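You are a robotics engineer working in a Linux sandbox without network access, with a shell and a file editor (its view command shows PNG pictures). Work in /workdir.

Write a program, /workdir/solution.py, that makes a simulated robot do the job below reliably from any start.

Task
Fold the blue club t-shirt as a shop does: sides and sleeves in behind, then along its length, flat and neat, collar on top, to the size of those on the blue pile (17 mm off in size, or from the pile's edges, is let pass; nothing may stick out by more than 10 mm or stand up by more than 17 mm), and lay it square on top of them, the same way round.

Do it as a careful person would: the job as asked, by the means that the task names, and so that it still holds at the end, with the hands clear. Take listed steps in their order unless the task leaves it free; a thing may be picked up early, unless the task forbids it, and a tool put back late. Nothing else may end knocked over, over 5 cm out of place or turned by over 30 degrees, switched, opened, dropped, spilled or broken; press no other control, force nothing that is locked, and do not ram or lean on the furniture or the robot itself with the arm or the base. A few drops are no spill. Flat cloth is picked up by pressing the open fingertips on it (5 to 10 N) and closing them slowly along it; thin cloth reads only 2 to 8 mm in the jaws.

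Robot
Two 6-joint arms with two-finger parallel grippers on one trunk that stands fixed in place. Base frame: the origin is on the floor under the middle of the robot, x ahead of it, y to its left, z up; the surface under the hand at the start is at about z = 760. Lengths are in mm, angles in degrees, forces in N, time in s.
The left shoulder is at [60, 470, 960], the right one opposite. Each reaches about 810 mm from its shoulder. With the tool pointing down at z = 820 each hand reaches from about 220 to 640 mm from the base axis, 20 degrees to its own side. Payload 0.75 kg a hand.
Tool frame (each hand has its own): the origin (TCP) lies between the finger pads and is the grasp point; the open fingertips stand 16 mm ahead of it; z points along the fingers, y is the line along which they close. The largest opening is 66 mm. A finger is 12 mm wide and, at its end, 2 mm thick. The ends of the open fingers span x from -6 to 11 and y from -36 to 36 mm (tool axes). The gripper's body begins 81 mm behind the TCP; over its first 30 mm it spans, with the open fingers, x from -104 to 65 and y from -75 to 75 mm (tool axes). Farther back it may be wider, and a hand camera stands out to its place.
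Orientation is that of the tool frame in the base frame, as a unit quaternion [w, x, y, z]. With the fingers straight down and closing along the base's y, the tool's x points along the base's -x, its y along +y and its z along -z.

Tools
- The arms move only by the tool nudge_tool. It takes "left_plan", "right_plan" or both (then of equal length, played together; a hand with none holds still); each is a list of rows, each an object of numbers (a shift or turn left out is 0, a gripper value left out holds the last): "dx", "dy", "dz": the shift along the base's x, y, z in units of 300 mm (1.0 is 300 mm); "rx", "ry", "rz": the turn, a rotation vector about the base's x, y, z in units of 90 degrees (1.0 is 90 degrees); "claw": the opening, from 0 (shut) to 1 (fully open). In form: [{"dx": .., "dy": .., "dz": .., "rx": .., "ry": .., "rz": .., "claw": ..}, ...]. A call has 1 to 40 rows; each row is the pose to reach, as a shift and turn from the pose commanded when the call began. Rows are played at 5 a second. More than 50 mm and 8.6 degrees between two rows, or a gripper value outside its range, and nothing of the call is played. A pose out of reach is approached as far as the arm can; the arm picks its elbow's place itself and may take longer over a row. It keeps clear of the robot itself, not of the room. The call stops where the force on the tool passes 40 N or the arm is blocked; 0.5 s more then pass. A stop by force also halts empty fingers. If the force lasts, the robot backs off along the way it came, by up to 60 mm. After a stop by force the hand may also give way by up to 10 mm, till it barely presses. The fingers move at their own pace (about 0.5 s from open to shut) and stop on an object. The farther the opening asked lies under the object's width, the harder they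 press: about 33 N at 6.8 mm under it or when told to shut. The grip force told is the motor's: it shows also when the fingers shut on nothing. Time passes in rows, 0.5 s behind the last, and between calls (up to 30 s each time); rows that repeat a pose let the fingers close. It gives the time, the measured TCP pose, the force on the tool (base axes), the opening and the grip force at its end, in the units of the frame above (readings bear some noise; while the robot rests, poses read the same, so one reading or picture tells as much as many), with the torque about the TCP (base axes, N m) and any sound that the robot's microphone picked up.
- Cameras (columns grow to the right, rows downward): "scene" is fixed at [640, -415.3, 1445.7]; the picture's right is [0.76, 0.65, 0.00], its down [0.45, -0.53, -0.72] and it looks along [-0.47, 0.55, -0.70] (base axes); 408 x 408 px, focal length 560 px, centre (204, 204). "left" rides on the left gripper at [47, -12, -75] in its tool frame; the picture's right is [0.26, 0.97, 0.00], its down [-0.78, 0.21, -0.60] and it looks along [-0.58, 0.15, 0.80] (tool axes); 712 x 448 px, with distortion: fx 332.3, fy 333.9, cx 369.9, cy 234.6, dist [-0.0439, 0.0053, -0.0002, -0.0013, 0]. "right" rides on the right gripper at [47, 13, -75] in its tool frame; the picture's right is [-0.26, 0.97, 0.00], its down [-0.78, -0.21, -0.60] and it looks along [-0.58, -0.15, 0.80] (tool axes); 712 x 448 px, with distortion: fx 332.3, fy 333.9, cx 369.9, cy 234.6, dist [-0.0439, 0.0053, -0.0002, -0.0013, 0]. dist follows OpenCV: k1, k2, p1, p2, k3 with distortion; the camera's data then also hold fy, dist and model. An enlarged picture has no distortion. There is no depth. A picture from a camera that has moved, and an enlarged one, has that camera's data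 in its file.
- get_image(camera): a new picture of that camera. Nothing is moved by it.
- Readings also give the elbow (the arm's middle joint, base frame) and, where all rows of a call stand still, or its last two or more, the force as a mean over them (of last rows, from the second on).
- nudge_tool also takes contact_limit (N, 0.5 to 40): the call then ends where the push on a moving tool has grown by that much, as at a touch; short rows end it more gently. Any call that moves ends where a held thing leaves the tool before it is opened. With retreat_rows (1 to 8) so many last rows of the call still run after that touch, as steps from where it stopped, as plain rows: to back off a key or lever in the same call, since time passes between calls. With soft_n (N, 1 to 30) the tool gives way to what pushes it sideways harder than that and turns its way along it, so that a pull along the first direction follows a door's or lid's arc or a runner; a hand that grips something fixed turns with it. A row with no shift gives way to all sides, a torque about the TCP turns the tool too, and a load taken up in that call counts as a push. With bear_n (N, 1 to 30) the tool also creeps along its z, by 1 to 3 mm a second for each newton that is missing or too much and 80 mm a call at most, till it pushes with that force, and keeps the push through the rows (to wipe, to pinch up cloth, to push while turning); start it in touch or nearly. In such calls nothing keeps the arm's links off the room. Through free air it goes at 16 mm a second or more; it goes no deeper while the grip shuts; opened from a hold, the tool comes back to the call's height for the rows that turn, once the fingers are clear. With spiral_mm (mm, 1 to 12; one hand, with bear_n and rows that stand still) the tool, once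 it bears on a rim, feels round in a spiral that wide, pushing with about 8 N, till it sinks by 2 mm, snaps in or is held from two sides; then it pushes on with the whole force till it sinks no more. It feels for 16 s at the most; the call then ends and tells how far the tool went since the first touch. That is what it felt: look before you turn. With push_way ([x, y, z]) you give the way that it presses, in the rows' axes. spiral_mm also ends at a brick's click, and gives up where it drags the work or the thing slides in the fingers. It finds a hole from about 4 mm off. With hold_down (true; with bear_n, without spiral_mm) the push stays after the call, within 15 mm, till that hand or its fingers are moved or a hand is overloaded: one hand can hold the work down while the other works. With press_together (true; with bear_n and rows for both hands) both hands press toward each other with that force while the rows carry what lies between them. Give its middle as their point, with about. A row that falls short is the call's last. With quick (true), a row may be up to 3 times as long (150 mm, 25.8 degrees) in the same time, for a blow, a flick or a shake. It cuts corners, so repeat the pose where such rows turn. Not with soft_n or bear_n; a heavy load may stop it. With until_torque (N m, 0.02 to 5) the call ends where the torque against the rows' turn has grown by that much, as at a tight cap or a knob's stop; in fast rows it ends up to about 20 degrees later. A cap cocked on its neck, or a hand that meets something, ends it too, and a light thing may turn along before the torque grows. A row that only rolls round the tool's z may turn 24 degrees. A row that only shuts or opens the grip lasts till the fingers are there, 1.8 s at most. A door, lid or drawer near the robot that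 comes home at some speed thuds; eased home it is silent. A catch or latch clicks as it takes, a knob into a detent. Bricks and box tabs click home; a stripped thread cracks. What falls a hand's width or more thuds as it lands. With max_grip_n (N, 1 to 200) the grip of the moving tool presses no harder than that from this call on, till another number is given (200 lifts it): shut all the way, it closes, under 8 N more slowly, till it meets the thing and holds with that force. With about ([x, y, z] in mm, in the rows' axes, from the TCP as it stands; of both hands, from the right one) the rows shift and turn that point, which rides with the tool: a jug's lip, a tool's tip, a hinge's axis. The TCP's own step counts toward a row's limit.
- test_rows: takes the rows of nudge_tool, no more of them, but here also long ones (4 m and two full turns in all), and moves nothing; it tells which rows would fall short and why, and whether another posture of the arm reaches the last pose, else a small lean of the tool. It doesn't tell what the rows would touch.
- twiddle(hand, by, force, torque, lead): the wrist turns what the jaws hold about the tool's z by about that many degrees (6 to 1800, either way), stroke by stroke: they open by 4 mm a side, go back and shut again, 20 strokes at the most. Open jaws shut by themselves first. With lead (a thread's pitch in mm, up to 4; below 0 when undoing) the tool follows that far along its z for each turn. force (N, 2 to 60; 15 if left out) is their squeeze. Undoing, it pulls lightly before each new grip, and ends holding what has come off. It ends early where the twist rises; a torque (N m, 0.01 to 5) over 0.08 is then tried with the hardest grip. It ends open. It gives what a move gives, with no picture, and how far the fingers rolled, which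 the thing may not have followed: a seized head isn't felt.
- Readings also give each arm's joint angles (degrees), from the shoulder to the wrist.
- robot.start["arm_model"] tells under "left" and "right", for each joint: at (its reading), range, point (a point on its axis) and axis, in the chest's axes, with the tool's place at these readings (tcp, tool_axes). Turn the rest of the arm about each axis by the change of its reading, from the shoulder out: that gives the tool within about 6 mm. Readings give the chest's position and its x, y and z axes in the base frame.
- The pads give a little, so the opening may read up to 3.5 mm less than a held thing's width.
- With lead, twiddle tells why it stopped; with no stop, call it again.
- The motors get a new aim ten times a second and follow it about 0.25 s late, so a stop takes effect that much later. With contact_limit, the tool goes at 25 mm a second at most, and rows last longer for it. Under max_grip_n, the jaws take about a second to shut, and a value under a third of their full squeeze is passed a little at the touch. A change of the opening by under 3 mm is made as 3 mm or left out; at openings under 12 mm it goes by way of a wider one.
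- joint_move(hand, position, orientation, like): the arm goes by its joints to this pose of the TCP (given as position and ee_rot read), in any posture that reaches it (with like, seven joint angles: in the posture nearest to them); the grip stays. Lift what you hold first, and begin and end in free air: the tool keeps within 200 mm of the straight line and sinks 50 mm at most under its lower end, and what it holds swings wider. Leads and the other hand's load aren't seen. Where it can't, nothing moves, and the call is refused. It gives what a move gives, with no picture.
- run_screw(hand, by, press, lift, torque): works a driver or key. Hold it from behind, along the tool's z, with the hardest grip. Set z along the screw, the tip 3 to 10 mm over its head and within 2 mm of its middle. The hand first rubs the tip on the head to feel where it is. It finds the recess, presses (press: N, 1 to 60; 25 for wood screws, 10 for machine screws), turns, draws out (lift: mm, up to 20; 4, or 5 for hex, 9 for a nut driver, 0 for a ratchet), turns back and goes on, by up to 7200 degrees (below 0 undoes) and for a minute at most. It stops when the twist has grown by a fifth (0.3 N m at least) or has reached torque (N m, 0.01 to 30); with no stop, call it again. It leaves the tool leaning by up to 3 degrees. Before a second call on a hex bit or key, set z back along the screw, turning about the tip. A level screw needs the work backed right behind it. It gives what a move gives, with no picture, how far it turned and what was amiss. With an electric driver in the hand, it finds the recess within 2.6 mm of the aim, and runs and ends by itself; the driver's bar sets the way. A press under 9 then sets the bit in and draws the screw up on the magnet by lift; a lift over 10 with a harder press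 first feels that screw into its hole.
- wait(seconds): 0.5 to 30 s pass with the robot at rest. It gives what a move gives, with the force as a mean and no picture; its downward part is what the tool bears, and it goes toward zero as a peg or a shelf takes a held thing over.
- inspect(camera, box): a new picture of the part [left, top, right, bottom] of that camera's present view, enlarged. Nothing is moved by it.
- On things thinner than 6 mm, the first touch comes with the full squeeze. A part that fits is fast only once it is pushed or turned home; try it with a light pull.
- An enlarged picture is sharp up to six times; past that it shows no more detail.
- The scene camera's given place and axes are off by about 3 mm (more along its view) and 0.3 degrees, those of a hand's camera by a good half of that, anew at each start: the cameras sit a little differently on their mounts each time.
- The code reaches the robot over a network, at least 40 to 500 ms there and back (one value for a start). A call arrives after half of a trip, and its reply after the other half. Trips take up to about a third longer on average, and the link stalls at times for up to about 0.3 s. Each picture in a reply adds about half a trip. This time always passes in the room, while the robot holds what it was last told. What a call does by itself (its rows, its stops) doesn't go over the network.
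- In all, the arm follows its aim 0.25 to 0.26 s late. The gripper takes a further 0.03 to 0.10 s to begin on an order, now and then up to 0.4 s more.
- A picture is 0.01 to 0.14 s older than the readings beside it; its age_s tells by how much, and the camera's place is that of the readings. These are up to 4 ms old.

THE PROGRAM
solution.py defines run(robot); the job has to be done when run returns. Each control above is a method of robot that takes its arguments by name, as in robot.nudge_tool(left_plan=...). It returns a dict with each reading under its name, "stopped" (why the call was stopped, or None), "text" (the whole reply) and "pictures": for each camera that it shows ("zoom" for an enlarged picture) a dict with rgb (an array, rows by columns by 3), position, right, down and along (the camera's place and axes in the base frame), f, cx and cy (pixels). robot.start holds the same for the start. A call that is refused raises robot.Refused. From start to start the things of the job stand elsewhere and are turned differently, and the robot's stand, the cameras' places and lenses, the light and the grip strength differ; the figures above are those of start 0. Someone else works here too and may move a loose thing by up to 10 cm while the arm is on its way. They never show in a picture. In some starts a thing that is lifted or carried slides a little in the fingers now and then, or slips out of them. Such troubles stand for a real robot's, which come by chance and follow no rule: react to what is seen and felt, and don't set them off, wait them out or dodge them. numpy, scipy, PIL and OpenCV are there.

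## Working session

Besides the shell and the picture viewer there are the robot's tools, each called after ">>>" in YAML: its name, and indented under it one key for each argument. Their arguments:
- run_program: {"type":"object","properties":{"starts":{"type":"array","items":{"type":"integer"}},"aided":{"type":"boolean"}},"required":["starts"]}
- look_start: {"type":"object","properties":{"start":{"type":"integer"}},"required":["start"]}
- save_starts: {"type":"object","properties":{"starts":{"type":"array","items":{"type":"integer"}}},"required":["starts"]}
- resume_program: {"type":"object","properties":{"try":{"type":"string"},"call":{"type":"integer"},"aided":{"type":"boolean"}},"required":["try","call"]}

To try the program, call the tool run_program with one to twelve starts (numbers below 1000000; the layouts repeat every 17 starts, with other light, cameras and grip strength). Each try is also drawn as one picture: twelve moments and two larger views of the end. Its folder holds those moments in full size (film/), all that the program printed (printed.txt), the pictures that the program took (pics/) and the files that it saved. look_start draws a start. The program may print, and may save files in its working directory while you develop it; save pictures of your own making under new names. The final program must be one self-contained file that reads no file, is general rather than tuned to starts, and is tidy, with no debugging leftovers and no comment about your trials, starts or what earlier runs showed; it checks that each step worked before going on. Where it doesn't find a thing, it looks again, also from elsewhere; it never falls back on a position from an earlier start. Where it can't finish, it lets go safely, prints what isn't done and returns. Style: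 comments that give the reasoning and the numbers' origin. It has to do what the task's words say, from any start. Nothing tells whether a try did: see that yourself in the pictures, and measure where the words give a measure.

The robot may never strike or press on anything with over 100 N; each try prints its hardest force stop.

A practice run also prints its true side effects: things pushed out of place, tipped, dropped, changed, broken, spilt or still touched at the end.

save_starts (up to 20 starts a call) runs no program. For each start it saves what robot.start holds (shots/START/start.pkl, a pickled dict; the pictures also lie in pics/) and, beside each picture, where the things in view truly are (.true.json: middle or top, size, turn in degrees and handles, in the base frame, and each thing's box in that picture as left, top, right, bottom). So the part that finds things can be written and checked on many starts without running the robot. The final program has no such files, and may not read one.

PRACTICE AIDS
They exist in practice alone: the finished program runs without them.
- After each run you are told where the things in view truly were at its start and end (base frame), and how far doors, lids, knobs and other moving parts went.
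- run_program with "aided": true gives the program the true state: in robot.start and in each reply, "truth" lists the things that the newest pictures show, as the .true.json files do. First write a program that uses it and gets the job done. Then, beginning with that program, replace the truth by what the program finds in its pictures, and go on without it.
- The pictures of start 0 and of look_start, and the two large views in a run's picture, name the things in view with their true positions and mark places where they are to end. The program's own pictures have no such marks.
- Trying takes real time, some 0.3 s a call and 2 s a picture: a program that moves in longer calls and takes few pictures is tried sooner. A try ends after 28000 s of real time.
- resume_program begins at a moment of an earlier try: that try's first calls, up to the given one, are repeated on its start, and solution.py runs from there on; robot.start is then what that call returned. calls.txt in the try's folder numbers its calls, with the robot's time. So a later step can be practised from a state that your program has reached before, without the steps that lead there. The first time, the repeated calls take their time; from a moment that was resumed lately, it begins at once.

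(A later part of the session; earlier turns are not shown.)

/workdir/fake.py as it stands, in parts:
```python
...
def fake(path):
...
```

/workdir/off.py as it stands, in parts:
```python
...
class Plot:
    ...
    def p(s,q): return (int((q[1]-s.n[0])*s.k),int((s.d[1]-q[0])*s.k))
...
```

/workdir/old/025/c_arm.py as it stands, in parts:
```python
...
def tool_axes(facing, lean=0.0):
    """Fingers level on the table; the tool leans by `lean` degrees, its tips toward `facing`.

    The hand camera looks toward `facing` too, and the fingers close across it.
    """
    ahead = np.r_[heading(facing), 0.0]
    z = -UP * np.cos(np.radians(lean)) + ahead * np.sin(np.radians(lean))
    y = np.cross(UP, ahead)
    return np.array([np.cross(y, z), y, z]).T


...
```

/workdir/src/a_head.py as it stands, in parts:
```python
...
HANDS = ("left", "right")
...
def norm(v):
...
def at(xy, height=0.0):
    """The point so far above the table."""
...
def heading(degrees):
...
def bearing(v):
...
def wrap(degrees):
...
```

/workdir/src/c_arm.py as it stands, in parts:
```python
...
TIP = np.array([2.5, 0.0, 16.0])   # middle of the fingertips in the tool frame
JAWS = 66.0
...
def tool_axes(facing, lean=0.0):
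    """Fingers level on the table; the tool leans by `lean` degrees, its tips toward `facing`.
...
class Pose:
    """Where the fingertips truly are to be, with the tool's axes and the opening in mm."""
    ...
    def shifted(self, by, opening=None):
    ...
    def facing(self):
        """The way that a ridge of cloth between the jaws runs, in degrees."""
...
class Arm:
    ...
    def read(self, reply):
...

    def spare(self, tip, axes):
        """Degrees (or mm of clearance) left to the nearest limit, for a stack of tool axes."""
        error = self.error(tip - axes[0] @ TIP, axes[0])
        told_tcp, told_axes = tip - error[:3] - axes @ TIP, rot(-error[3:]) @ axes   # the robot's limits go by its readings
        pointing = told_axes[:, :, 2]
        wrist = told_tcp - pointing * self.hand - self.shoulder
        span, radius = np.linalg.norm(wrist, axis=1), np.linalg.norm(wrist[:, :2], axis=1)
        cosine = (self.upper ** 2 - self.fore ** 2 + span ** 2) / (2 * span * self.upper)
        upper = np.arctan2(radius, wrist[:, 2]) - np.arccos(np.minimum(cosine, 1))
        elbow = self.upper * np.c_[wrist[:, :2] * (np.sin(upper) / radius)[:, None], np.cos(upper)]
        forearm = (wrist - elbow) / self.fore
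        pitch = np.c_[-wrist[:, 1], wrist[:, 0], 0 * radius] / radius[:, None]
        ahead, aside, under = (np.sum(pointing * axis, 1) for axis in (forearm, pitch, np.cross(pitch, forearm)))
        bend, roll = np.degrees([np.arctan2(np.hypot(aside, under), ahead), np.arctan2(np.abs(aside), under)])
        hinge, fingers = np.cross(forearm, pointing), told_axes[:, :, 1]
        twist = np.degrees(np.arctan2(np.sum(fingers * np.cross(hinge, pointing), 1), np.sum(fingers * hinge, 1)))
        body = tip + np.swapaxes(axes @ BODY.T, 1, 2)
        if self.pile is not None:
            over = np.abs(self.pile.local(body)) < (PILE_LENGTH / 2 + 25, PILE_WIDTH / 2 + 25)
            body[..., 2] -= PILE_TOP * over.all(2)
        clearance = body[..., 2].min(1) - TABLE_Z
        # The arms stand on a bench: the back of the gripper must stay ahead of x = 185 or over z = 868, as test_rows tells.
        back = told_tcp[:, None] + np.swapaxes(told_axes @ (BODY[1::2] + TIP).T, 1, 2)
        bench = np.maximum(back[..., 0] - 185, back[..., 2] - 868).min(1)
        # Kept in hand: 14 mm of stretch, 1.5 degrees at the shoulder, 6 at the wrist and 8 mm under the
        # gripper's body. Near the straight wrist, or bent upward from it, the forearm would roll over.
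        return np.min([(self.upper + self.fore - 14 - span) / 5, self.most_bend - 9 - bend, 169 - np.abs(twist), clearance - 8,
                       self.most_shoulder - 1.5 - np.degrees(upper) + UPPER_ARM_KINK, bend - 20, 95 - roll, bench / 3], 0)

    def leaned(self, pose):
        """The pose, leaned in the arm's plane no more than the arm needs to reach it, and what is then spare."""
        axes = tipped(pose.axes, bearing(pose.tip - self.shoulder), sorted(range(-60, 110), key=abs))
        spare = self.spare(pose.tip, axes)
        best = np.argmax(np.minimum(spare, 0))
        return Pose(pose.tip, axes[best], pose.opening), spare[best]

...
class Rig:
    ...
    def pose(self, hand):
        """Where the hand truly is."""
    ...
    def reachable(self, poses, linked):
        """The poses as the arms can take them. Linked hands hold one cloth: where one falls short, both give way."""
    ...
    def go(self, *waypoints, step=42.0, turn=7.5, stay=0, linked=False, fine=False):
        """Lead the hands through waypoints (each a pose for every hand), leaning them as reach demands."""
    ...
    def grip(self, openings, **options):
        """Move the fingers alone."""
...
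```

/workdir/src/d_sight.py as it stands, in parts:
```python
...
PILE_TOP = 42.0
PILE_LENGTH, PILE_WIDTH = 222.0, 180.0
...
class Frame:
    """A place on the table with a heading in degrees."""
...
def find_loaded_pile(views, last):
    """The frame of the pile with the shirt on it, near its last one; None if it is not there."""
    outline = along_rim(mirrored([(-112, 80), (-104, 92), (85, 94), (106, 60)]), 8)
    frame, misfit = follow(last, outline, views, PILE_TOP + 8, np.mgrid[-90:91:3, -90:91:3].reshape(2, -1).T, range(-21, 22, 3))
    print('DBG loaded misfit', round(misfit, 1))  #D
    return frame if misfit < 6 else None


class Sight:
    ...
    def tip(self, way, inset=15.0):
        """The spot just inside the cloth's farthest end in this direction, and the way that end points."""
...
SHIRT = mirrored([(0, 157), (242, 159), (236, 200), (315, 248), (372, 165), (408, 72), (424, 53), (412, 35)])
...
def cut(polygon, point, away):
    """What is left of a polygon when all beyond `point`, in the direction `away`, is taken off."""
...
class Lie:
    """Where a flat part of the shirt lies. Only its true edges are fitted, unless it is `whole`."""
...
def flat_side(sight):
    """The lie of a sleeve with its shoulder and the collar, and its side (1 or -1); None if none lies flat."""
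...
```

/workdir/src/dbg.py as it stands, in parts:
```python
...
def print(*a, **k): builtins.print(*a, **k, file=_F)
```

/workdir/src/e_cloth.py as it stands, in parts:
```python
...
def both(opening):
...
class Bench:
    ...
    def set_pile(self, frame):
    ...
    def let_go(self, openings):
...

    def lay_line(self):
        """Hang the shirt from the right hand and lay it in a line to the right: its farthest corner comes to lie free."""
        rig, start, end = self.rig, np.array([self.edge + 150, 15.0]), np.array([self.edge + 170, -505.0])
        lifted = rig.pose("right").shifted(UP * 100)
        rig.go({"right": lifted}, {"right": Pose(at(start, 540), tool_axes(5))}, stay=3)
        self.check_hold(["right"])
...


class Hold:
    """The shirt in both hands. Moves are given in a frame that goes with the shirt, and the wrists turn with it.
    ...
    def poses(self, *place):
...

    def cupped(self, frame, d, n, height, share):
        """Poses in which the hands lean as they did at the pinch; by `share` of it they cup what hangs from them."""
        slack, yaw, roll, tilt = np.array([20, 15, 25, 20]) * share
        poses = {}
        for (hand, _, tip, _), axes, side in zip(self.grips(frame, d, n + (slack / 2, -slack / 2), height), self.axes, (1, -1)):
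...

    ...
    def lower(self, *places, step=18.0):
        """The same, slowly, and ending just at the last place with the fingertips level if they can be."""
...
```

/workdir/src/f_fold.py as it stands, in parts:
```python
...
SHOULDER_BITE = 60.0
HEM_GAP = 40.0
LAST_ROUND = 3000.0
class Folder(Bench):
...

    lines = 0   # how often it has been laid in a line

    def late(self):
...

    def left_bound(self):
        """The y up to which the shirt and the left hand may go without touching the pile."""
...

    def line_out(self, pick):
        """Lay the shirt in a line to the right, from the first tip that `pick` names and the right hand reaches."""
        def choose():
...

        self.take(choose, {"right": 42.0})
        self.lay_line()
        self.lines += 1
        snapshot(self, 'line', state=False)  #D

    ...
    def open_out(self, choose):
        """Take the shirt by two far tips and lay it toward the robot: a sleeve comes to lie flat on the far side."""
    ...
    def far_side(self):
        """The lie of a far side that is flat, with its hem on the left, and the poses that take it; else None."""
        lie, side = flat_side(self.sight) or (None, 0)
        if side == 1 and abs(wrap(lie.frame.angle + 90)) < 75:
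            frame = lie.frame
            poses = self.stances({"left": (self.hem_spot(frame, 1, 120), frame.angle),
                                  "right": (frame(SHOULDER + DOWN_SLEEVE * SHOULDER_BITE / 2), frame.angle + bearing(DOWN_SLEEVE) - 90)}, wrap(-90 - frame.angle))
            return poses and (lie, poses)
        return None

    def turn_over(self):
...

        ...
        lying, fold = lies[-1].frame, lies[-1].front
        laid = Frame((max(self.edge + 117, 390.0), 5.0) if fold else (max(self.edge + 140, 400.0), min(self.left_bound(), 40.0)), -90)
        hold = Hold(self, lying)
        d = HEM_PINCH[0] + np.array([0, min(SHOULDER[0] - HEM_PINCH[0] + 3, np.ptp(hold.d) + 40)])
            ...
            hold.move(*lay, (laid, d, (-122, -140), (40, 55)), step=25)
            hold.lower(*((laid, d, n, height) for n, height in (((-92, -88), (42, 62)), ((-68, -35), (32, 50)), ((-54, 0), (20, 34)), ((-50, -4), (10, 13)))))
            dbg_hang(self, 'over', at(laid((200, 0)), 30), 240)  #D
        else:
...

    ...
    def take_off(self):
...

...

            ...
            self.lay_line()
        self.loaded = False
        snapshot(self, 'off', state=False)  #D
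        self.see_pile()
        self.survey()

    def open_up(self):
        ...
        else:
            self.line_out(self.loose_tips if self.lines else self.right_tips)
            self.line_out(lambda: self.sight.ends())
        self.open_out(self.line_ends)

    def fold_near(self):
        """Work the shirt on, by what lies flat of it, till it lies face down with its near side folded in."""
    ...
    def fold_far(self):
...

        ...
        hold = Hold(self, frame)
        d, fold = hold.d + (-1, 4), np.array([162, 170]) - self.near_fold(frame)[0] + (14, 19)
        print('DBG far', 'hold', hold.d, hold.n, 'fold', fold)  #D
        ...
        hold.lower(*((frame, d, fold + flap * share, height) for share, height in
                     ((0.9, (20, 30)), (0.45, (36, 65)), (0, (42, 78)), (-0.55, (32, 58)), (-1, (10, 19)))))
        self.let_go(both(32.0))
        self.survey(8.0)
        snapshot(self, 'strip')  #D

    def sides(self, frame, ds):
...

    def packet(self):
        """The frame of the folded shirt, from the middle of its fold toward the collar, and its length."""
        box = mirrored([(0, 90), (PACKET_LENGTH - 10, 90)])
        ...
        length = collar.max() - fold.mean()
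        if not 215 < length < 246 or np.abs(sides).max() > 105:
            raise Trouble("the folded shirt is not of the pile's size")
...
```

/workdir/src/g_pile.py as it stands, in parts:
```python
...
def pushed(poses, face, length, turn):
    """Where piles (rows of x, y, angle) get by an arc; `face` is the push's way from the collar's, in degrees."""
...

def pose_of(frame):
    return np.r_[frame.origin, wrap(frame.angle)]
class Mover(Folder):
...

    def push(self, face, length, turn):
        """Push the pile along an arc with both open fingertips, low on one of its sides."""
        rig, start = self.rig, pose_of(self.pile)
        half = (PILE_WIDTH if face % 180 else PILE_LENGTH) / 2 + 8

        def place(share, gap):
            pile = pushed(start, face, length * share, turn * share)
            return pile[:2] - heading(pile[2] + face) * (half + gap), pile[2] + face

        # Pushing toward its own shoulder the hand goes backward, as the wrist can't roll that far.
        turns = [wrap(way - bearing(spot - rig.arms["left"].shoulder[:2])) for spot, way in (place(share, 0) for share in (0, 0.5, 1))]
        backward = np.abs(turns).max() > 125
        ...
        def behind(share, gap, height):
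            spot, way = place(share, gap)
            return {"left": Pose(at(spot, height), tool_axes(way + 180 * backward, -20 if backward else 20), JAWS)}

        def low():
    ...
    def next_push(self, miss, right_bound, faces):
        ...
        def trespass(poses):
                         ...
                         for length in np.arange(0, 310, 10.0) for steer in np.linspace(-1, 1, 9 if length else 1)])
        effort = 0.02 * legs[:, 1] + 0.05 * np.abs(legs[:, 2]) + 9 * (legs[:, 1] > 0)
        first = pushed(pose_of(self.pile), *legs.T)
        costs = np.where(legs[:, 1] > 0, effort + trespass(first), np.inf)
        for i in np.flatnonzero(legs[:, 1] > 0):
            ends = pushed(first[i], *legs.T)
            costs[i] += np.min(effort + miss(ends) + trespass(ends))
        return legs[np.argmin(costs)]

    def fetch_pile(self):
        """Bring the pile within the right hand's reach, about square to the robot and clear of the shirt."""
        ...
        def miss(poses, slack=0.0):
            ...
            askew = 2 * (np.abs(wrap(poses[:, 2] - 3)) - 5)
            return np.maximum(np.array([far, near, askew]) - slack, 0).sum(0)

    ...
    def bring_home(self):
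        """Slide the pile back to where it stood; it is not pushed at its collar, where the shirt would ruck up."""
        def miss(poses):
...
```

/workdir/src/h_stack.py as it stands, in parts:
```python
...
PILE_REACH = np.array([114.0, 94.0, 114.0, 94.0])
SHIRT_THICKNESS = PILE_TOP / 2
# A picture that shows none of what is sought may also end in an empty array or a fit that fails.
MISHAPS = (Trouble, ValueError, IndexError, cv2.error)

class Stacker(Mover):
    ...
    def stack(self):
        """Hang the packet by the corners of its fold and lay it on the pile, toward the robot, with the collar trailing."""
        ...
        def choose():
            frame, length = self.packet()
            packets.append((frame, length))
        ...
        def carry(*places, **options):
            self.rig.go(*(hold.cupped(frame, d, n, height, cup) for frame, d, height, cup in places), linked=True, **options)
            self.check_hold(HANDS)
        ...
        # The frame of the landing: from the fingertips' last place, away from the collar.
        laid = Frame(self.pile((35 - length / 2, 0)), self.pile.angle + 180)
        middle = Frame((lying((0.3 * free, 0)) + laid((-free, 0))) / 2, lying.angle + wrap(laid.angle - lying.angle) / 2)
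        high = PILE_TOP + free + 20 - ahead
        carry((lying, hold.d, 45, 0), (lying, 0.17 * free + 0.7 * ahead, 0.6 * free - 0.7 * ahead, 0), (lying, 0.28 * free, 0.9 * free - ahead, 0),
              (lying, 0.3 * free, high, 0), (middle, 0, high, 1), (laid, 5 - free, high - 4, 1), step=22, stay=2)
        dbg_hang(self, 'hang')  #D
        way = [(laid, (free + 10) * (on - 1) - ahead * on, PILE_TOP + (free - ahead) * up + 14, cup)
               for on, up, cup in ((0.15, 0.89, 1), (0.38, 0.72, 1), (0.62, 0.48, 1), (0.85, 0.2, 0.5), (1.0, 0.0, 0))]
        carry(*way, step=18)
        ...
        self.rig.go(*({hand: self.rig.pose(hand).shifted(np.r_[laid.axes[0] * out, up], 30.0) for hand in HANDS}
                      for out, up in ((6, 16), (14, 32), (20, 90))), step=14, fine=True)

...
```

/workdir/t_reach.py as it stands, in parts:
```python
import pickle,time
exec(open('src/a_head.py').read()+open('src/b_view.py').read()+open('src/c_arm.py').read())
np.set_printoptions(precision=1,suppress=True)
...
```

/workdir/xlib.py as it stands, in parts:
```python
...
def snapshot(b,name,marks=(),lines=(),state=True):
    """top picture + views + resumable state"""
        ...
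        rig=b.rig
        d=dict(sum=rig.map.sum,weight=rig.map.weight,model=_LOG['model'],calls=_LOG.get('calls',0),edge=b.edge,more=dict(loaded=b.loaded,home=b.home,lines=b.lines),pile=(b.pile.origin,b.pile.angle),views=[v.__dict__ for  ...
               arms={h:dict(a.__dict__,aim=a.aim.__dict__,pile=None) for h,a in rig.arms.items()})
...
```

```bash
cd /workdir && python3 - <<'E'
def sub(path, old, new):
    s=open(path).read(); assert s.count(old)==1,(path,old[:60],s.count(old)); open(path,'w').write(s.replace(old,new))
P='src/e_cloth.py'
sub(P,'''    def lay_line(self):
        """Hang the shirt from the right hand and lay it in a line to the right: its farthest corner comes to lie free."""
        rig, start, end = self.rig, np.array([self.edge + 150, 15.0]), np.array([self.edge + 170, -505.0])
''','''    def lay_line(self, leftward=False):
        """Hang the shirt from the right hand and lay it in a line across the table: its farthest corner comes to lie free."""
        rig, ends = self.rig, np.array([(self.edge + 150, 15.0), (self.edge + 170, -505.0)])
        start, end = ends[::-1] if leftward else ends
''')
P='src/f_fold.py'
sub(P,'HEM_GAP = 40.0','HEM_GAP = 21.0')
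sub(P,'''    lines = 0   # how often it has been laid in a line
''','''    spreads = 0   # how often it has been spread from a heap
''')
sub(P,'''    def line_out(self, pick):
        """Lay the shirt in a line to the right, from the first tip that `pick` names and the right hand reaches."""''','''    def line_out(self, pick, leftward=False):
        """Lay the shirt in a line, from the first tip that `pick` names and the right hand reaches."""''')
sub(P,'''        self.lay_line()
        self.lines += 1
''','''        self.lay_line(leftward)
''')
sub(P,'''        lie, side = flat_side(self.sight) or (None, 0)
        if side == 1 and''','''        lie, side = flat_side(self.sight) or (None, 0)
        if lie is None:   # the sleeve may be rumpled, and yet the body lie flat and square
            lie = Lie(self.sight, cut(SHIRT, (0, -60), (0, -1)))
            print('DBG second', round(lie.misfit, 1), lie.front, round(lie.frame.angle))  #D
            side = int(lie.misfit < 6.2 and abs(wrap(lie.frame.angle + 90)) < 25)
        if side == 1 and''')
sub(P,'''        laid = Frame((max(self.edge + 117, 390.0), 5.0) if fold else (max(self.edge + 140, 400.0), min(self.left_bound(), 40.0)), -90)
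''','''        laid = Frame((max(self.edge + 140, 400.0), min(self.left_bound(), 40.0)), -90)
        if fold:   # the left hand has to reach the hem's far corner next, and the two hands need room side by side at the hem
            laid = Frame((max(self.edge + 117, 415.0), np.interp(self.edge, (295, 340), (-28, 5))), -90)
''')
sub(P,'''            hold.lower(*((laid, d, n, height) for n, height in (((-92, -88), (42, 62)), ((-68, -35), (32, 50)), ((-54, 0), (20, 34)), ((-50, -4), (10, 13)))))
''','''            hold.lower(*((laid, d - (0, slack), n, height) for slack, n, height in
                         ((3, (-90, -88), (42, 62)), (7, (-60, -35), (32, 50)), (10, (-42, 0), (20, 34)), (10, (-36, -4), (10, 13)))))
''')
sub(P,'''        self.loaded = False
        snapshot(self, 'off', state=False)  #D
''','''        self.loaded, self.spreads = False, 0
        snapshot(self, 'off', state=False)  #D
''')
sub(P,'''        else:
            self.line_out(self.loose_tips if self.lines else self.right_tips)
            self.line_out(lambda: self.sight.ends())
        self.open_out(self.line_ends)
''','''        elif self.spreads % 2:
            self.line_out(self.loose_tips, leftward=True)
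        else:
            self.line_out(self.loose_tips if self.spreads else self.right_tips)
            self.line_out(lambda: self.sight.ends())
        self.spreads += 1
        self.open_out(self.line_ends)
''')
sub(P,'np.array([162, 170])','np.array([166, 177])')
sub(P,'''((-1, (10, 19)))))''' if 0 else '''(-1, (10, 19)))))
        self.let_go(both(32.0))
''','''(-1, (10, 19)))))
        self.rig.grip(both(20.0))
        self.rig.go(*({hand: self.rig.pose(hand).shifted(np.r_[-frame.axes[1] * on, up]) for hand in HANDS}
                      for on, up in ((14, 4), (36, 6), (44, 90))), step=14, fine=True)
''')
sub(P,'''    def packet(self):
        """The frame of the folded shirt, from the middle of its fold toward the collar, and its length."""''','''    def packet(self, slack=0.0):
        """The frame of the folded shirt, from the middle of its fold toward the collar, and its length."""''')
sub(P,'''        if not 215 < length < 246 or np.abs(sides).max() > 105:''','''        if abs(length - 226) > 17 + slack or np.abs(sides).max() > 105 + slack:''')
P='src/h_stack.py'
sub(P,'frame, length = self.packet()','frame, length = self.packet(slack=10.0)')
sub(P,'(35 - length / 2, 0)','(28 - length / 2, 0)')
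P='src/d_sight.py'
sub(P,'np.mgrid[-90:91:3, -90:91:3]','np.mgrid[-114:115:3, -114:115:3]')
sub(P,'return frame if misfit < 6 else None','return frame if misfit < 5.2 else None')
P='xlib.py'
sub(P,'lines=b.lines','spreads=b.spreads')
P='src/g_pile.py'
sub(P,'''def pose_of(frame):''','''def push_spot(poses, face, gap):
    """Where the fingertips stand to push these piles, so far off their side."""
    way = np.radians(poses[..., 2] + face)
    half = np.where(face % 180, PILE_WIDTH, PILE_LENGTH) / 2 + 8   # the lower shirt stands out a little
    return poses[..., :2] - np.stack([np.cos(way), np.sin(way)], -1) * np.expand_dims(half + gap, -1)


def pose_of(frame):''')
sub(P,'''        rig, start = self.rig, pose_of(self.pile)
        half = (PILE_WIDTH if face % 180 else PILE_LENGTH) / 2 + 8

        def place(share, gap):
            pile = pushed(start, face, length * share, turn * share)
            return pile[:2] - heading(pile[2] + face) * (half + gap), pile[2] + face
''','''        rig, start, left = self.rig, pose_of(self.pile), self.rig.arms["left"]

        def place(share, gap):
            pile = pushed(start, face, length * share, turn * share)
            return push_spot(pile, face, gap), pile[2] + face
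''')
sub(P,'''bearing(spot - rig.arms["left"].shoulder[:2])) for''','''bearing(spot - left.shoulder[:2])) for''')
sub(P,'''            return {"left": Pose(at(spot, height), tool_axes(way + 180 * backward, -20 if backward else 20), JAWS)}
''','''            leans = np.array(sorted(np.arange(self.least_lean(heading(turns[1])[0]), 46, 2.0), key=lambda lean: abs(lean - 20)))
            axes = tool_axes(way + 180 * backward, -leans if backward else leans)
            return {"left": Pose(at(spot, height), axes[np.argmax(np.minimum(left.spare(at(spot, height), axes), 0))], JAWS)}
''')
sub(P,'''    def push(self, face, length, turn):''','''    def least_lean(self, outward):
        """The fingertips lead a push. Where it goes toward the shoulder (`outward` is the cosine) they may trail,
        which gives more reach, unless the hand would then meet the shirt on the pile."""
        return 10.0 if self.loaded else np.minimum(30.0 * outward, 10.0)

    def overreach(self, poses, face, gap):
        """By how much these pushes are out of reach of level fingertips; tilted, one would push the upper shirt alone."""
        left, way = self.rig.arms["left"], np.radians(poses[:, 2] + face)
        arm, way = push_spot(poses, face, gap) - left.shoulder[:2], np.c_[np.cos(way), np.sin(way)]
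        along = np.sum(arm * way, 1)
        leans = np.radians(self.least_lean(along / np.linalg.norm(arm, axis=1))), np.radians(45)
        back = np.clip(along, *((left.hand + TIP[2]) * np.sin(lean) for lean in leans))
        return np.maximum(np.linalg.norm(arm - way * back[:, None], axis=1) - (left.upper + left.fore - 14), 0)

    def push(self, face, length, turn):''')
sub(P,'''        effort = 0.02 * legs[:, 1] + 0.05 * np.abs(legs[:, 2]) + 9 * (legs[:, 1] > 0)
        first = pushed(pose_of(self.pile), *legs.T)
        costs = np.where(legs[:, 1] > 0, effort + trespass(first), np.inf)
        for i in np.flatnonzero(legs[:, 1] > 0):
            ends = pushed(first[i], *legs.T)
            costs[i] += np.min(effort + miss(ends) + trespass(ends))
        return legs[np.argmin(costs)]
''','''        sides, moved = legs[:, 0], legs[:, 1] > 0

        def outcomes(pose):
            """Where each leg takes the pile from this pose, and what it costs."""
            ends = pushed(pose, *legs.T)
            far = np.maximum(self.overreach(np.broadcast_to(pose, ends.shape), sides, 0), self.overreach(ends, sides, 0))
            return ends, 0.02 * legs[:, 1] + 0.05 * np.abs(legs[:, 2]) + moved * (9 + np.maximum(far - 10, 0)) + trespass(ends)

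        first, costs = outcomes(pose_of(self.pile))
        for i in np.flatnonzero(moved):
            ends, more = outcomes(first[i])
            costs[i] += np.min(more + miss(ends))
        return legs[moved][np.argmin(costs[moved])]
''')
E
cat > t43.py <<'E'
exec(open('fake.py').read())
L={0:(294,572,216,1),1:(242,445,362,29),2:(243,506,416,25),3:(290,452,416,-2),4:(244,464,293,-27),5:(243,492,453,4),6:(243,427,360,-2),7:(243,476,192,-13),8:(244,517,263,17),9:(292,474,309,-24),10:(296,503,250,-5),11:(242,484,356,14),12:(294,488,257,18),13:(342,594,359,26),14:(292,577,222,-17),15:(342,566,253,-5),16:(291,532,238,-26)}
b=fake('runs/048_start17/0257_packet.pkl'); b.see_pile=lambda:None
print('shirt ymax',b.sight.points[:,1].max())
def push(face,length,turn):
    s=pose_of(b.pile); e=pushed(s,face,length,turn)
    o=b.overreach(np.array([s,e]),np.array([face,face]),0)
    print('   ',(int(face),int(length),int(turn)),'->',e.round(),'over',o.round(),end=''); b.set_pile(Frame(e[:2],e[2]))
b.push=push
for k,(e,x,y,a) in L.items():
    t=time.time(); b.edge=e; b.home=None; b.loaded=False; b.set_pile(Frame((x,y),a)); print(k,(e,x,y,a))
    try:
        b.fetch_pile(); print(); b.loaded=True; b.bring_home(); print('  t',round(time.time()-t,1))
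    except Trouble as err: print(err)
E
python3 t43.py
```

```text
shirt ymax -21.0
0 (294, 572, 216, 1)
    (180, 140, 0) -> [432. 214.   1.] over [0. 0.]    (270, 40, -2) -> [432. 174.  -1.] over [0. 0.]
    (90, 40, 2) -> [432. 214.   1.] over [0. 0.]    (0, 140, 0) -> [572. 216.   1.] over [0. 0.]  t 4.4
1 (242, 445, 362, 29)
    (180, 50, -9) -> [400. 341.  20.] over [0. 0.]    (270, 170, -20) -> [428. 174.  -0.] over [0. 0.]
    (90, 170, 20) -> [400. 341.  20.] over [0. 0.]    (0, 50, 9) -> [445. 362.  29.] over [0. 0.]  t 4.9
2 (243, 506, 416, 25)
    (180, 120, -14) -> [392. 379.  11.] over [0. 0.]    (270, 190, -11) -> [408. 190.  -1.] over [0. 0.]
    (90, 190, 11) -> [392. 379.  11.] over [0. 0.]    (0, 120, 14) -> [506. 416.  25.] over [0. 0.]  t 5.2
3 (290, 452, 416, -2)
    (270, 250, 0) -> [443. 166.  -2.] over [0. 0.]
    (90, 250, 0) -> [452. 416.  -2.] over [0. 0.]  t 2.4
4 (244, 464, 293, -27)
    (270, 140, 25) -> [429. 157.  -2.] over [0. 0.]
    (90, 140, -25) -> [464. 293. -27.] over [0. 0.]  t 2.3
5 (243, 492, 453, 4)
    (180, 30, -5) -> [462. 452.  -1.] over [0. 0.]    (270, 300, 0) -> [455. 152.  -1.] over [0. 0.]
    (90, 300, 0) -> [462. 452.  -1.] over [7. 0.]    (0, 30, 5) -> [492. 453.   4.] over [0. 0.]  t 4.3
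6 (243, 427, 360, -2)
    (270, 180, 0) -> [421. 180.  -2.] over [0. 0.]
    (90, 180, 0) -> [427. 360.  -2.] over [0. 0.]  t 2.0
7 (243, 476, 192, -13)

  t 0.0
8 (244, 517, 263, 17)
    (180, 110, -6) -> [410. 237.  10.] over [0. 0.]    (270, 50, -12) -> [414. 187.  -2.] over [0. 0.]
    (90, 50, 12) -> [410. 237.  10.] over [0. 0.]    (0, 110, 6) -> [517. 263.  17.] over [0. 0.]  t 4.5
9 (292, 474, 309, -24)
    (270, 190, 22) -> [433. 124.  -1.] over [0. 0.]
    (90, 190, -22) -> [474. 309. -24.] over [15.  0.]  t 2.4
10 (296, 503, 250, -5)
    (270, 130, 0) -> [492. 120.  -5.] over [0. 0.]
    (90, 130, 0) -> [503. 250.  -5.] over [49.  0.]  t 2.4
11 (242, 484, 356, 14)
    (180, 70, -12) -> [415. 347.   1.] over [0. 0.]    (270, 170, 0) -> [419. 177.   1.] over [0. 0.]
    (90, 170, 0) -> [415. 347.   1.] over [0. 0.]    (0, 70, 12) -> [484. 356.  14.] over [0. 0.]  t 5.3
12 (294, 488, 257, 18)
    (180, 60, -7) -> [430. 242.  11.] over [0. 0.]    (270, 70, -12) -> [435. 172.  -2.] over [0. 0.]
    (90, 70, 12) -> [430. 242.  11.] over [0. 0.]    (0, 60, 7) -> [488. 257.  18.] over [0. 0.]  t 5.8
13 (342, 594, 359, 26)
    (180, 110, -26) -> [487. 335.  -0.] over [0. 0.]    (270, 220, 0) -> [485. 115.  -0.] over [0. 0.]
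    (90, 220, 0) -> [487. 335.  -0.] over [57.  0.]    (0, 110, 26) -> [594. 359.  26.] over [0. 0.]  t 5.3
14 (292, 577, 222, -17)
    (180, 70, 0) -> [510. 242. -17.] over [0. 0.]    (270, 130, 15) -> [489. 114.  -1.] over [0. 0.]
    (90, 130, -15) -> [510. 242. -17.] over [58.  0.]    (0, 70, 0) -> [577. 222. -17.] over [0. 0.]  t 5.7
15 (342, 566, 253, -5)
    (180, 70, 4) -> [496. 257.  -1.] over [0. 0.]    (270, 150, 0) -> [494. 107.  -1.] over [0. 0.]
    (90, 150, 0) -> [496. 257.  -1.] over [68.  0.]    (0, 70, -4) -> [566. 253.  -5.] over [0. 0.]  t 5.1
16 (291, 532, 238, -26)
    (270, 130, 23) -> [500. 112.  -3.] over [0. 0.]
    (90, 130, -23) -> [532. 238. -26.] over [65.  0.]  t 3.8
```

```bash
cd /workdir && python3 - <<'E'
def sub(path, old, new):
    s=open(path).read(); assert s.count(old)==1,(path,old[:60],s.count(old)); open(path,'w').write(s.replace(old,new))
P='src/g_pile.py'
sub(P,'''    def least_lean(self, outward):
        """The fingertips lead a push. Where it goes toward the shoulder (`outward` is the cosine) they may trail,
        which gives more reach, unless the hand would then meet the shirt on the pile."""
        return 10.0 if self.loaded else np.minimum(30.0 * outward, 10.0)

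    def overreach(self, poses, face, gap):''','''    def overreach(self, poses, face, loaded):''')
sub(P,'''def pose_of(frame):''','''def least_lean(outward, loaded):
    """The fingertips lead a push. Where it goes toward the shoulder (`outward` is the cosine) they may trail,
    which gives more reach, unless the hand would then meet the shirt on the pile."""
    return 10.0 if loaded else np.minimum(30.0 * outward, 10.0)


def pose_of(frame):''')
sub(P,'push_spot(poses, face, gap) - left','push_spot(poses, face, 0) - left')
sub(P,'self.least_lean(along / np.linalg.norm(arm, axis=1))','least_lean(along / np.linalg.norm(arm, axis=1), loaded)')
sub(P,'self.least_lean(heading(turns[1])[0])','least_lean(heading(turns[1])[0], self.loaded)')
sub(P,'''far = np.maximum(self.overreach(np.broadcast_to(pose, ends.shape), sides, 0), self.overreach(ends, sides, 0))''','''far = np.maximum(*(self.overreach(poses, sides, self.loaded) for poses in (np.broadcast_to(pose, ends.shape), ends)))''')
sub(P,'''            return np.maximum(np.array([far, near, askew]) - slack, 0).sum(0)''','''            stranded = 0.9 * self.overreach(poses, 90, True)   # the left hand has to get behind it again
            return np.maximum(np.array([far, near, askew, stranded]) - slack, 0).sum(0)''')
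E
sed -i 's/np.array(\[face,face\]),0)/np.array([face,face]),b.loaded)/' t43.py; python3 t43.py
```

```text
shirt ymax -21.0
0 (294, 572, 216, 1)
    (180, 140, 0) -> [432. 214.   1.] over [0. 0.]    (270, 40, -2) -> [432. 174.  -1.] over [0. 0.]
    (90, 40, 2) -> [432. 214.   1.] over [0. 0.]    (0, 140, 0) -> [572. 216.   1.] over [0. 0.]  t 6.1
1 (242, 445, 362, 29)
    (180, 50, -9) -> [400. 341.  20.] over [0. 0.]    (270, 170, -20) -> [428. 174.  -0.] over [0. 0.]
    (90, 170, 20) -> [400. 341.  20.] over [0. 0.]    (0, 50, 9) -> [445. 362.  29.] over [0. 0.]  t 6.8
2 (243, 506, 416, 25)
    (180, 120, -14) -> [392. 379.  11.] over [0. 0.]    (270, 190, -11) -> [408. 190.  -1.] over [0. 0.]
    (90, 190, 11) -> [392. 379.  11.] over [0. 0.]    (0, 120, 14) -> [506. 416.  25.] over [0. 0.]  t 5.4
3 (290, 452, 416, -2)
    (270, 250, 0) -> [443. 166.  -2.] over [0. 0.]
    (90, 250, 0) -> [452. 416.  -2.] over [0. 0.]  t 2.3
4 (244, 464, 293, -27)
    (270, 140, 25) -> [429. 157.  -2.] over [0. 0.]
    (90, 140, -25) -> [464. 293. -27.] over [0. 0.]  t 2.9
5 (243, 492, 453, 4)
    (180, 50, -6) -> [442. 452.  -2.] over [0. 0.]    (270, 280, 0) -> [432. 172.  -2.] over [0. 0.]
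    (90, 280, 0) -> [442. 452.  -2.] over [0. 0.]    (0, 50, 6) -> [492. 453.   4.] over [0. 0.]  t 5.2
6 (243, 427, 360, -2)
    (270, 180, 0) -> [421. 180.  -2.] over [0. 0.]
    (90, 180, 0) -> [427. 360.  -2.] over [0. 0.]  t 2.7
7 (243, 476, 192, -13)

  t 0.0
8 (244, 517, 263, 17)
    (180, 110, -6) -> [410. 237.  10.] over [0. 0.]    (270, 50, -12) -> [414. 187.  -2.] over [0. 0.]
    (90, 50, 12) -> [410. 237.  10.] over [0. 0.]    (0, 110, 6) -> [517. 263.  17.] over [0. 0.]  t 5.1
9 (292, 474, 309, -24)
    (270, 170, 20) -> [433. 144.  -4.] over [0. 0.]
    (90, 170, -20) -> [474. 309. -24.] over [0. 0.]  t 2.4
10 (296, 503, 250, -5)
    (270, 90, 0) -> [495. 160.  -5.] over [0. 0.]
    (90, 90, 0) -> [503. 250.  -5.] over [22.  0.]  t 2.9
11 (242, 484, 356, 14)
    (180, 70, -12) -> [415. 347.   1.] over [0. 0.]    (270, 170, 0) -> [419. 177.   1.] over [0. 0.]
    (90, 170, 0) -> [415. 347.   1.] over [0. 0.]    (0, 70, 12) -> [484. 356.  14.] over [0. 0.]  t 5.0
12 (294, 488, 257, 18)
    (180, 60, -7) -> [430. 242.  11.] over [0. 0.]    (270, 70, -12) -> [435. 172.  -2.] over [0. 0.]
    (90, 70, 12) -> [430. 242.  11.] over [0. 0.]    (0, 60, 7) -> [488. 257.  18.] over [0. 0.]  t 6.4
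13 (342, 594, 359, 26)
    (180, 120, -28) -> [476. 335.  -3.] over [0. 0.]    (270, 170, 0) -> [468. 165.  -3.] over [0. 0.]
    (90, 170, 0) -> [476. 335.  -3.] over [4. 0.]    (0, 120, 28) -> [594. 359.  26.] over [0. 0.]  t 6.2
14 (292, 577, 222, -17)
    (270, 70, 0) -> [557. 155. -17.] over [0. 0.]    (180, 130, 15) -> [428. 176.  -1.] over [9. 0.]
    (90, 90, -16) -> [443. 265. -18.] over [0. 0.]    (0, 140, 0) -> [577. 222. -18.] over [0. 0.]  t 6.6
15 (342, 566, 253, -5)
    (270, 110, -6) -> [550. 144. -12.] over [0. 0.]    (180, 80, 4) -> [471. 157.  -7.] over [12.  0.]
    (90, 100, 6) -> [478. 257.  -1.] over [5. 0.]    (0, 90, -5) -> [568. 251.  -6.] over [0. 0.]  t 5.0
16 (291, 532, 238, -26)
    (270, 90, 10) -> [500. 154. -15.] over [0. 0.]    (180, 60, 14) -> [441. 162.  -1.] over [0. 0.]
    (0, 60, -14) -> [500. 154. -15.] over [0. 0.]    (90, 90, -10) -> [532. 238. -26.] over [11.  0.]  t 5.1
```

```bash
cd /workdir && python3 - <<'E'
def sub(path, old, new):
    s=open(path).read(); assert s.count(old)==1,(path,old[:60],s.count(old)); open(path,'w').write(s.replace(old,new))
P='src/e_cloth.py'
sub(P,'''    def cupped(self, frame, d, n, height, share):
        """Poses in which the hands lean as they did at the pinch; by `share` of it they cup what hangs from them."""
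        slack, yaw, roll, tilt = np.array([20, 15, 25, 20]) * share
''','''    def cupped(self, frame, d, n, height, share=0.0, tilt=0.0):
        """Poses in which the hands lean as they did at the pinch, and by `tilt` backward; by `share` of it
        they cup what hangs from them."""
        slack, yaw, roll = np.array([20, 15, 25]) * share
''')
P='src/h_stack.py'
sub(P,'''hold.cupped(frame, d, n, height, cup) for frame, d, height, cup in places''','''hold.cupped(frame, d, n, *rest) for frame, d, *rest in places''')
sub(P,'''        carry((lying, hold.d, 45, 0), (lying, 0.17 * free + 0.7 * ahead, 0.6 * free - 0.7 * ahead, 0), (lying, 0.28 * free, 0.9 * free - ahead, 0),
              (lying, 0.3 * free, high, 0), (middle, 0, high, 1), (laid, 5 - free, high - 4, 1), step=22, stay=2)''','''        carry((lying, hold.d, 45), (lying, 0.17 * free + 0.7 * ahead, 0.6 * free - 0.7 * ahead), (lying, 0.28 * free, 0.9 * free - ahead),
              (lying, 0.3 * free, high), (middle, 0, high, 1, 20), (laid, 5 - free, high - 4, 1, 20), step=22, stay=2)''')
sub(P,'''PILE_TOP + (free - ahead) * up + 14, cup)
               for on, up, cup in ((0.15, 0.89, 1), (0.38, 0.72, 1), (0.62, 0.48, 1), (0.85, 0.2, 0.5), (1.0, 0.0, 0))]''','''PILE_TOP + (free - ahead) * up + 14, cup, tilt)
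               for on, up, cup, tilt in ((0.15, 0.89, 1, 20), (0.38, 0.72, 1, 20), (0.62, 0.48, 1, 25), (0.85, 0.2, 0.5, 30), (1.0, 0.0, 0, TILT))]''')
sub(P,'((6, 16), (14, 32), (20, 90))','((10, 14), (24, 30), (35, 90))')
sub(P,'SHIRT_THICKNESS = PILE_TOP / 2\n','SHIRT_THICKNESS = PILE_TOP / 2\nTILT = 33.0\n')
E
cat > t44.py <<'E'
exec(open('fake.py').read())
import builtins
for f in sys.argv[1:]:
    b=fake(f); b.fetch_pile=lambda:None; print('=====',f,pose_of(b.pile))
    try: b.stack()
    except Trouble as e: print(e)
E
python3 t44.py runs/048_start17/0304_ready.pkl runs/048_start19/0387_ready.pkl runs/048_start30/0519_ready.pkl | cut -c1-230 | grep -v "n=1 \|DBG packet" | sed 's/w=[0-9.]* F=0//g; s/real=0//'
```

```text
===== runs/048_start17/0304_ready.pkl [411.4 195.1   5.2]
DBG spots [-72.  72.] [19. 15.]
   #121 t=4.800000000000001  n=16  l:[311.4, -43.4, 850.3]  r:[462.1, -40.3, 851.1]  spare {'left': 4.1, 'right': 1.2} gap 15 l f0 l27 r f0 l3
   #122 t=5.9  n=2  l:[311.4, -43.4, 802.3]  r:[462.2, -40.3, 803.1]  spare {'left': 4.2, 'right': 1.8} gap 23 l f0 l27 r f0 l4
   #123 t=7.0  n=2  l:[311.5, -43.4, 796.3]  r:[462.1, -40.4, 797.2]  spare {'left': 4.2, 'right': 2.1} gap 23 l f0 l27 r f0 l3
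   #124 t=8.1  n=2  l:[311.5, -43.6, 776.5]  r:[462.2, -40.2, 777.3]  spare {'left': 4.3, 'right': 1.5} gap 23 l f0 l27 r f0 l3
DBG pinch {'left': (array([-0.1,  0.2,  1.2]), 3, 0, 28), 'right': (array([-0.2, -0.1,  1.2]), 3, 0, 4)}
DBG flip hold [18.8 15.2] [-72.1  71.8] length 218.0769230769231
   #126 t=16.9  n=36  l:[520.6, 278.2, 1036.8]  r:[531.0, 126.9, 1033.6]  spare {'left': 0.1, 'right': 0.0} gap 22 l f-70 l57 r f-112 l69
   #127 t=21.799999999999997  n=21  l:[321.6, 262.1, 831.6]  r:[325.6, 108.0, 827.2]  spare {'left': 0.2, 'right': -10.1} gap 18 l f-92 l18 r f-96 l42
DBG landed {'left': (array([-79.2,  74.1]), np.float64(13.973458784818604), array([ 0.3, -0.2, -1. ]), -92), 'right': (array([-82.9, -73.8]), np.float64(13.972817550224136), array([ 0.6,  0.2, -0.7]), -97)}
   #129 t=25.199999999999996  n=9  l:[286.7, 258.9, 921.6]  r:[290.6, 104.3, 916.7]  spare {'left': 2.4, 'right': 0.1} gap 18 l f-92 l18 r f-99 l44
===== runs/048_start19/0387_ready.pkl [418.3 165.4   5.2]
DBG spots [-69.5  69.5] [20. 25.]
   #177 t=4.800000000000001  n=16  l:[298.8, -55.3, 850.9]  r:[445.5, -53.1, 850.6]  spare {'left': 6.1, 'right': 0.1} gap 14 l f2 l19 r f2 l7
   #178 t=5.9  n=2  l:[298.7, -55.3, 802.9]  r:[445.6, -52.9, 802.5]  spare {'left': 6.7, 'right': 0.4} gap 19 l f2 l20 r f2 l8
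   #179 t=7.0  n=2  l:[298.8, -55.4, 796.9]  r:[445.7, -52.9, 796.5]  spare {'left': 6.1, 'right': 0.3} gap 19 l f2 l19 r f2 l8
   #180 t=8.1  n=2  l:[298.8, -55.5, 777.1]  r:[445.7, -52.9, 776.6]  spare {'left': 3.4, 'right': -0.3} gap 20 l f2 l19 r f2 l9
DBG pinch {'left': (array([-0.1,  0.3,  1.2]), 3, 3, 20), 'right': (array([-0.2, -0.3,  1.2]), 3, 3, 8)}
DBG flip hold [19.7 25.2] [-69.6  69.3] length 225.0769230769231
   #182 t=17.1  n=37  l:[533.3, 247.0, 1049.9]  r:[544.4, 101.7, 1036.6]  spare {'left': 0.1, 'right': 0.1} gap 20 l f-70 l50 r f-106 l66
DBG close -0.49313485628258036 [324.9 228.7 816. ] [343.3  86.9 816. ]
DBG close -0.4931348562826656 [324.9 228.7 816. ] [343.3  86.9 816. ]
   #183 t=22.0  n=21  l:[318.3, 228.4, 830.8]  r:[335.9, 81.8, 829.5]  spare {'left': -0.3, 'right': 0.1} gap 0 l f-90 l24 r f-83 l31
DBG landed {'left': (array([-87.3,  71.6]), np.float64(13.987994955300337), array([ 0.4, -0.1, -0.9]), -91), 'right': (array([-81.8, -71.3]), np.float64(14.013046759575786), array([ 0.5,  0.2, -0.9]), -83)}
DBG close 3.4295277374224042 [314.9 227.8 830. ] [333.3  86.  830. ]
DBG close 1.5941215763799619 [319.9 228.2 823. ] [338.3  86.4 823. ]
DBG close 3.4295277374224042 [314.9 227.8 830. ] [333.3  86.  830. ]
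DBG close 6.4971591162372135 [300.9 226.5 846. ] [319.4  84.7 846. ]
DBG close 4.95194666897018 [307.9 227.2 838. ] [326.4  85.3 838. ]
DBG close 6.4971591162372135 [300.9 226.5 846. ] [319.4  84.7 846. ]
   #185 t=25.4  n=9  l:[283.1, 227.7, 920.5]  r:[301.1, 78.6, 919.5]  spare {'left': -0.5, 'right': 0.1} gap 1 l f-86 l30 r f-83 l31
===== runs/048_start30/0519_ready.pkl [497.2 147.1  -8.7]
DBG spots [-72.7  72.7] [13.5 21.5]
   #230 t=4.800000000000001  n=16  l:[359.5, -19.5, 847.6]  r:[512.1, -18.4, 850.9]  spare {'left': 4.0, 'right': 0.2} gap 16 l f3 l48 r f8 l19
   #231 t=5.9  n=2  l:[359.5, -19.5, 799.6]  r:[512.1, -18.4, 802.9]  spare {'left': 13.3, 'right': 0.8} gap 16 l f3 l48 r f8 l20
   #232 t=7.0  n=2  l:[359.4, -19.5, 793.6]  r:[512.2, -18.5, 796.9]  spare {'left': 13.3, 'right': 1.0} gap 16 l f3 l47 r f8 l19
   #233 t=8.1  n=2  l:[359.5, -19.6, 773.8]  r:[512.1, -18.4, 777.1]  spare {'left': 10.9, 'right': 0.5} gap 16 l f3 l47 r f8 l19
DBG pinch {'left': (array([-0.1,  0.2,  1.2]), 3, 3, 48), 'right': (array([-0.3, -0.2,  1.2]), 3, 8, 20)}
DBG flip hold [13.3 21.7] [-72.7  72.4] length 219.9230769230769
   #235 t=17.1  n=37  l:[616.6, 196.4, 1040.0]  r:[588.5, 44.4, 1031.6]  spare {'left': -1.3, 'right': 0.1} gap 14 l f-84 l77 r f-127 l61
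   #236 t=22.0  n=21  l:[419.6, 244.0, 828.2]  r:[397.0, 83.3, 826.6]  spare {'left': 0.4, 'right': -8.7} gap 77 l f-101 l47 r f-118 l45
DBG landed {'left': (array([-86.2,  74.7]), np.float64(13.951179297478461), array([ 0.2, -0.7, -0.7]), -101), 'right': (array([-77.7, -74.4]), np.float64(13.991897547480221), array([ 0.7, -0. , -0.7]), -118)}
   #238 t=31.599999999999998  n=40  l:[387.8, 248.9, 902.9]  r:[373.8, 83.5, 905.0]  spare {'left': 3.1, 'right': -10.9} gap 58 l f-101 l47 r f-15 l30
   #239 t=34.9  n=13  l:[385.0, 249.3, 918.2]  r:[362.3, 88.5, 916.5]  spare {'left': 18.6, 'right': -10.8} gap 78 l f-101 l47 r f-119 l46
```

```bash
cd /workdir && cat > t44.py <<'E'
src=open('fake.py').read(); exec(src)
import builtins
s=open('src/c_arm.py').read()
i=s.index('    def spare('); j=s.index('    def leaned(')
import textwrap
exec(textwrap.dedent(s[i:j]).replace('def spare','def parts').replace('return np.min([','return np.array([').replace('bench / 3], 0)','bench / 3])'))
names='stretch bend twist clear shoulder straight roll bench'.split()
def desc(a,p):
    P=parts(a,p.tip,p.axes[None])[:,0]
    return '%s z=%s f%d '%(p.tip.round(),p.axes[:,2].round(2),p.facing())+' '.join('%s%.0f'%(n,v) for n,v in zip(names,P) if v<4)
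np.set_printoptions(precision=2)
for f in sys.argv[1:]:
    print=lambda *a,**k:None
    b=fake(f); b.fetch_pile=lambda:None; builtins.print('=====',f,pose_of(b.pile))
    cu=Hold.cupped
    def cupped(self,*a):
        P=cu(self,*a)
        if a[0].angle>100 and a[0].angle<260:
            Q=b.rig.reachable(P,True)
            for h in HANDS: builtins.print(h[0],desc(b.rig.arms[h],P[h]),' => ',desc(b.rig.arms[h],Q[h]))
        return P
    Hold.cupped=cupped
    try: b.stack()
    except Trouble as e: builtins.print(e)
    Hold.cupped=cu
E
python3 t44.py runs/048_start17/0304_ready.pkl runs/048_start19/0387_ready.pkl runs/048_start30/0519_ready.pkl | cut -c1-230
```

```text
===== runs/048_start17/0304_ready.pkl [411.43 195.08   5.25]
l [ 529.  270. 1026.] z=[ 0.42 -0.74 -0.53] f-70   =>  [ 527.  268. 1026.] z=[ 0.42 -0.74 -0.53] f-70 
r [ 541.  143. 1030.] z=[ 0.25  0.4  -0.88] f-98 stretch-26  =>  [ 539.  141. 1030.] z=[ 0.54  0.77 -0.35] f-112 stretch0 straight3
l [ 511.  269. 1001.] z=[ 0.42 -0.74 -0.53] f-70   =>  [ 511.  269. 1001.] z=[ 0.42 -0.74 -0.53] f-70 
r [ 523.  141. 1005.] z=[ 0.25  0.4  -0.88] f-98 stretch-22  =>  [ 523.  141. 1005.] z=[ 0.5   0.74 -0.45] f-109 stretch0
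l [461. 264. 966.] z=[ 0.42 -0.74 -0.53] f-70   =>  [461. 264. 966.] z=[ 0.42 -0.74 -0.53] f-70 
r [472. 137. 969.] z=[ 0.25  0.4  -0.88] f-98 stretch-13  =>  [472. 137. 969.] z=[ 0.4   0.63 -0.66] f-103 stretch0
l [409. 259. 916.] z=[ 0.46 -0.73 -0.5 ] f-69 roll-9  =>  [409. 259. 916.] z=[ 0.42 -0.71 -0.56] f-70 roll2
r [419. 132. 918.] z=[ 0.33  0.41 -0.85] f-98 stretch-2  =>  [419. 132. 918.] z=[ 0.36  0.46 -0.81] f-99 stretch1
l [359. 260. 858.] z=[ 0.51 -0.59 -0.62] f-75 twist4 roll-41  =>  [359. 260. 858.] z=[ 0.3  -0.44 -0.84] f-82 straight0
r [368. 122. 858.] z=[ 0.45  0.21 -0.87] f-92 stretch0  =>  [368. 122. 858.] z=[ 0.45  0.21 -0.87] f-92 stretch0
l [326. 262. 816.] z=[ 0.54 -0.41 -0.73] f-84 straight2 roll-81 bench3  =>  [326. 262. 816.] z=[ 0.25 -0.18 -0.95] f-92 straight1
r [336. 114. 816.] z=[ 0.53 -0.   -0.85] f-84 stretch-3 shoulder-5  =>  [336. 114. 816.] z=[ 0.64  0.22 -0.74] f-96 twist1 bench2
l [326. 262. 816.] z=[ 0.54 -0.41 -0.73] f-84 straight2 roll-81 bench3  =>  [326. 262. 816.] z=[ 0.25 -0.18 -0.95] f-92 straight1
r [336. 114. 816.] z=[ 0.53 -0.   -0.85] f-84 stretch-3 shoulder-5  =>  [336. 114. 816.] z=[ 0.64  0.22 -0.74] f-96 twist1 bench2
===== runs/048_start19/0387_ready.pkl [418.31 165.35   5.22]
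l [ 540.  238. 1038.] z=[ 0.41 -0.65 -0.64] f-70   =>  [ 540.  238. 1038.] z=[ 0.41 -0.65 -0.64] f-70 
r [ 551.  116. 1032.] z=[ 0.26  0.58 -0.77] f-98 stretch-17  =>  [ 551.  116. 1032.] z=[ 0.44  0.81 -0.39] f-106 stretch0
l [ 520.  237. 1012.] z=[ 0.41 -0.65 -0.64] f-70   =>  [ 520.  237. 1012.] z=[ 0.41 -0.65 -0.64] f-70 
r [ 532.  114. 1007.] z=[ 0.26  0.58 -0.77] f-98 stretch-12  =>  [ 532.  114. 1007.] z=[ 0.4   0.76 -0.51] f-103 stretch0
l [468. 232. 974.] z=[ 0.41 -0.65 -0.64] f-70   =>  [468. 232. 974.] z=[ 0.41 -0.65 -0.64] f-70 
r [481. 110. 970.] z=[ 0.26  0.58 -0.77] f-98 stretch-3  =>  [481. 110. 970.] z=[ 0.29  0.64 -0.71] f-99 stretch0
l [413. 227. 922.] z=[ 0.47 -0.65 -0.61] f-69 roll1  =>  [413. 227. 922.] z=[ 0.47 -0.65 -0.61] f-69 roll1
r [427. 105. 919.] z=[ 0.32  0.59 -0.74] f-98   =>  [427. 105. 919.] z=[ 0.32  0.59 -0.74] f-98 
l [360. 227. 860.] z=[ 0.53 -0.48 -0.7 ] f-75 straight-9 roll-68  =>  [360. 227. 860.] z=[ 0.32 -0.31 -0.89] f-82 straight1
r [376.  95. 859.] z=[ 0.43  0.41 -0.8 ] f-92 twist3  =>  [376.  95. 859.] z=[ 0.43  0.41 -0.8 ] f-92 twist3
l [325. 229. 816.] z=[ 0.56 -0.29 -0.78] f-84 straight-2 roll-25 bench2  =>  [325. 229. 816.] z=[ 0.4  -0.14 -0.91] f-90 straight0
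r [343.  87. 816.] z=[ 0.51  0.2  -0.84] f-84 twist-3  =>  [343.  87. 816.] z=[ 0.49  0.16 -0.86] f-83 twist1
l [325. 229. 816.] z=[ 0.56 -0.29 -0.78] f-84 straight-2 roll-25 bench2  =>  [325. 229. 816.] z=[ 0.4  -0.14 -0.91] f-90 straight0
r [343.  87. 816.] z=[ 0.51  0.2  -0.84] f-84 twist-3  =>  [343.  87. 816.] z=[ 0.49  0.16 -0.86] f-83 twist1
===== runs/048_start30/0519_ready.pkl [497.17 147.11  -8.74]
```

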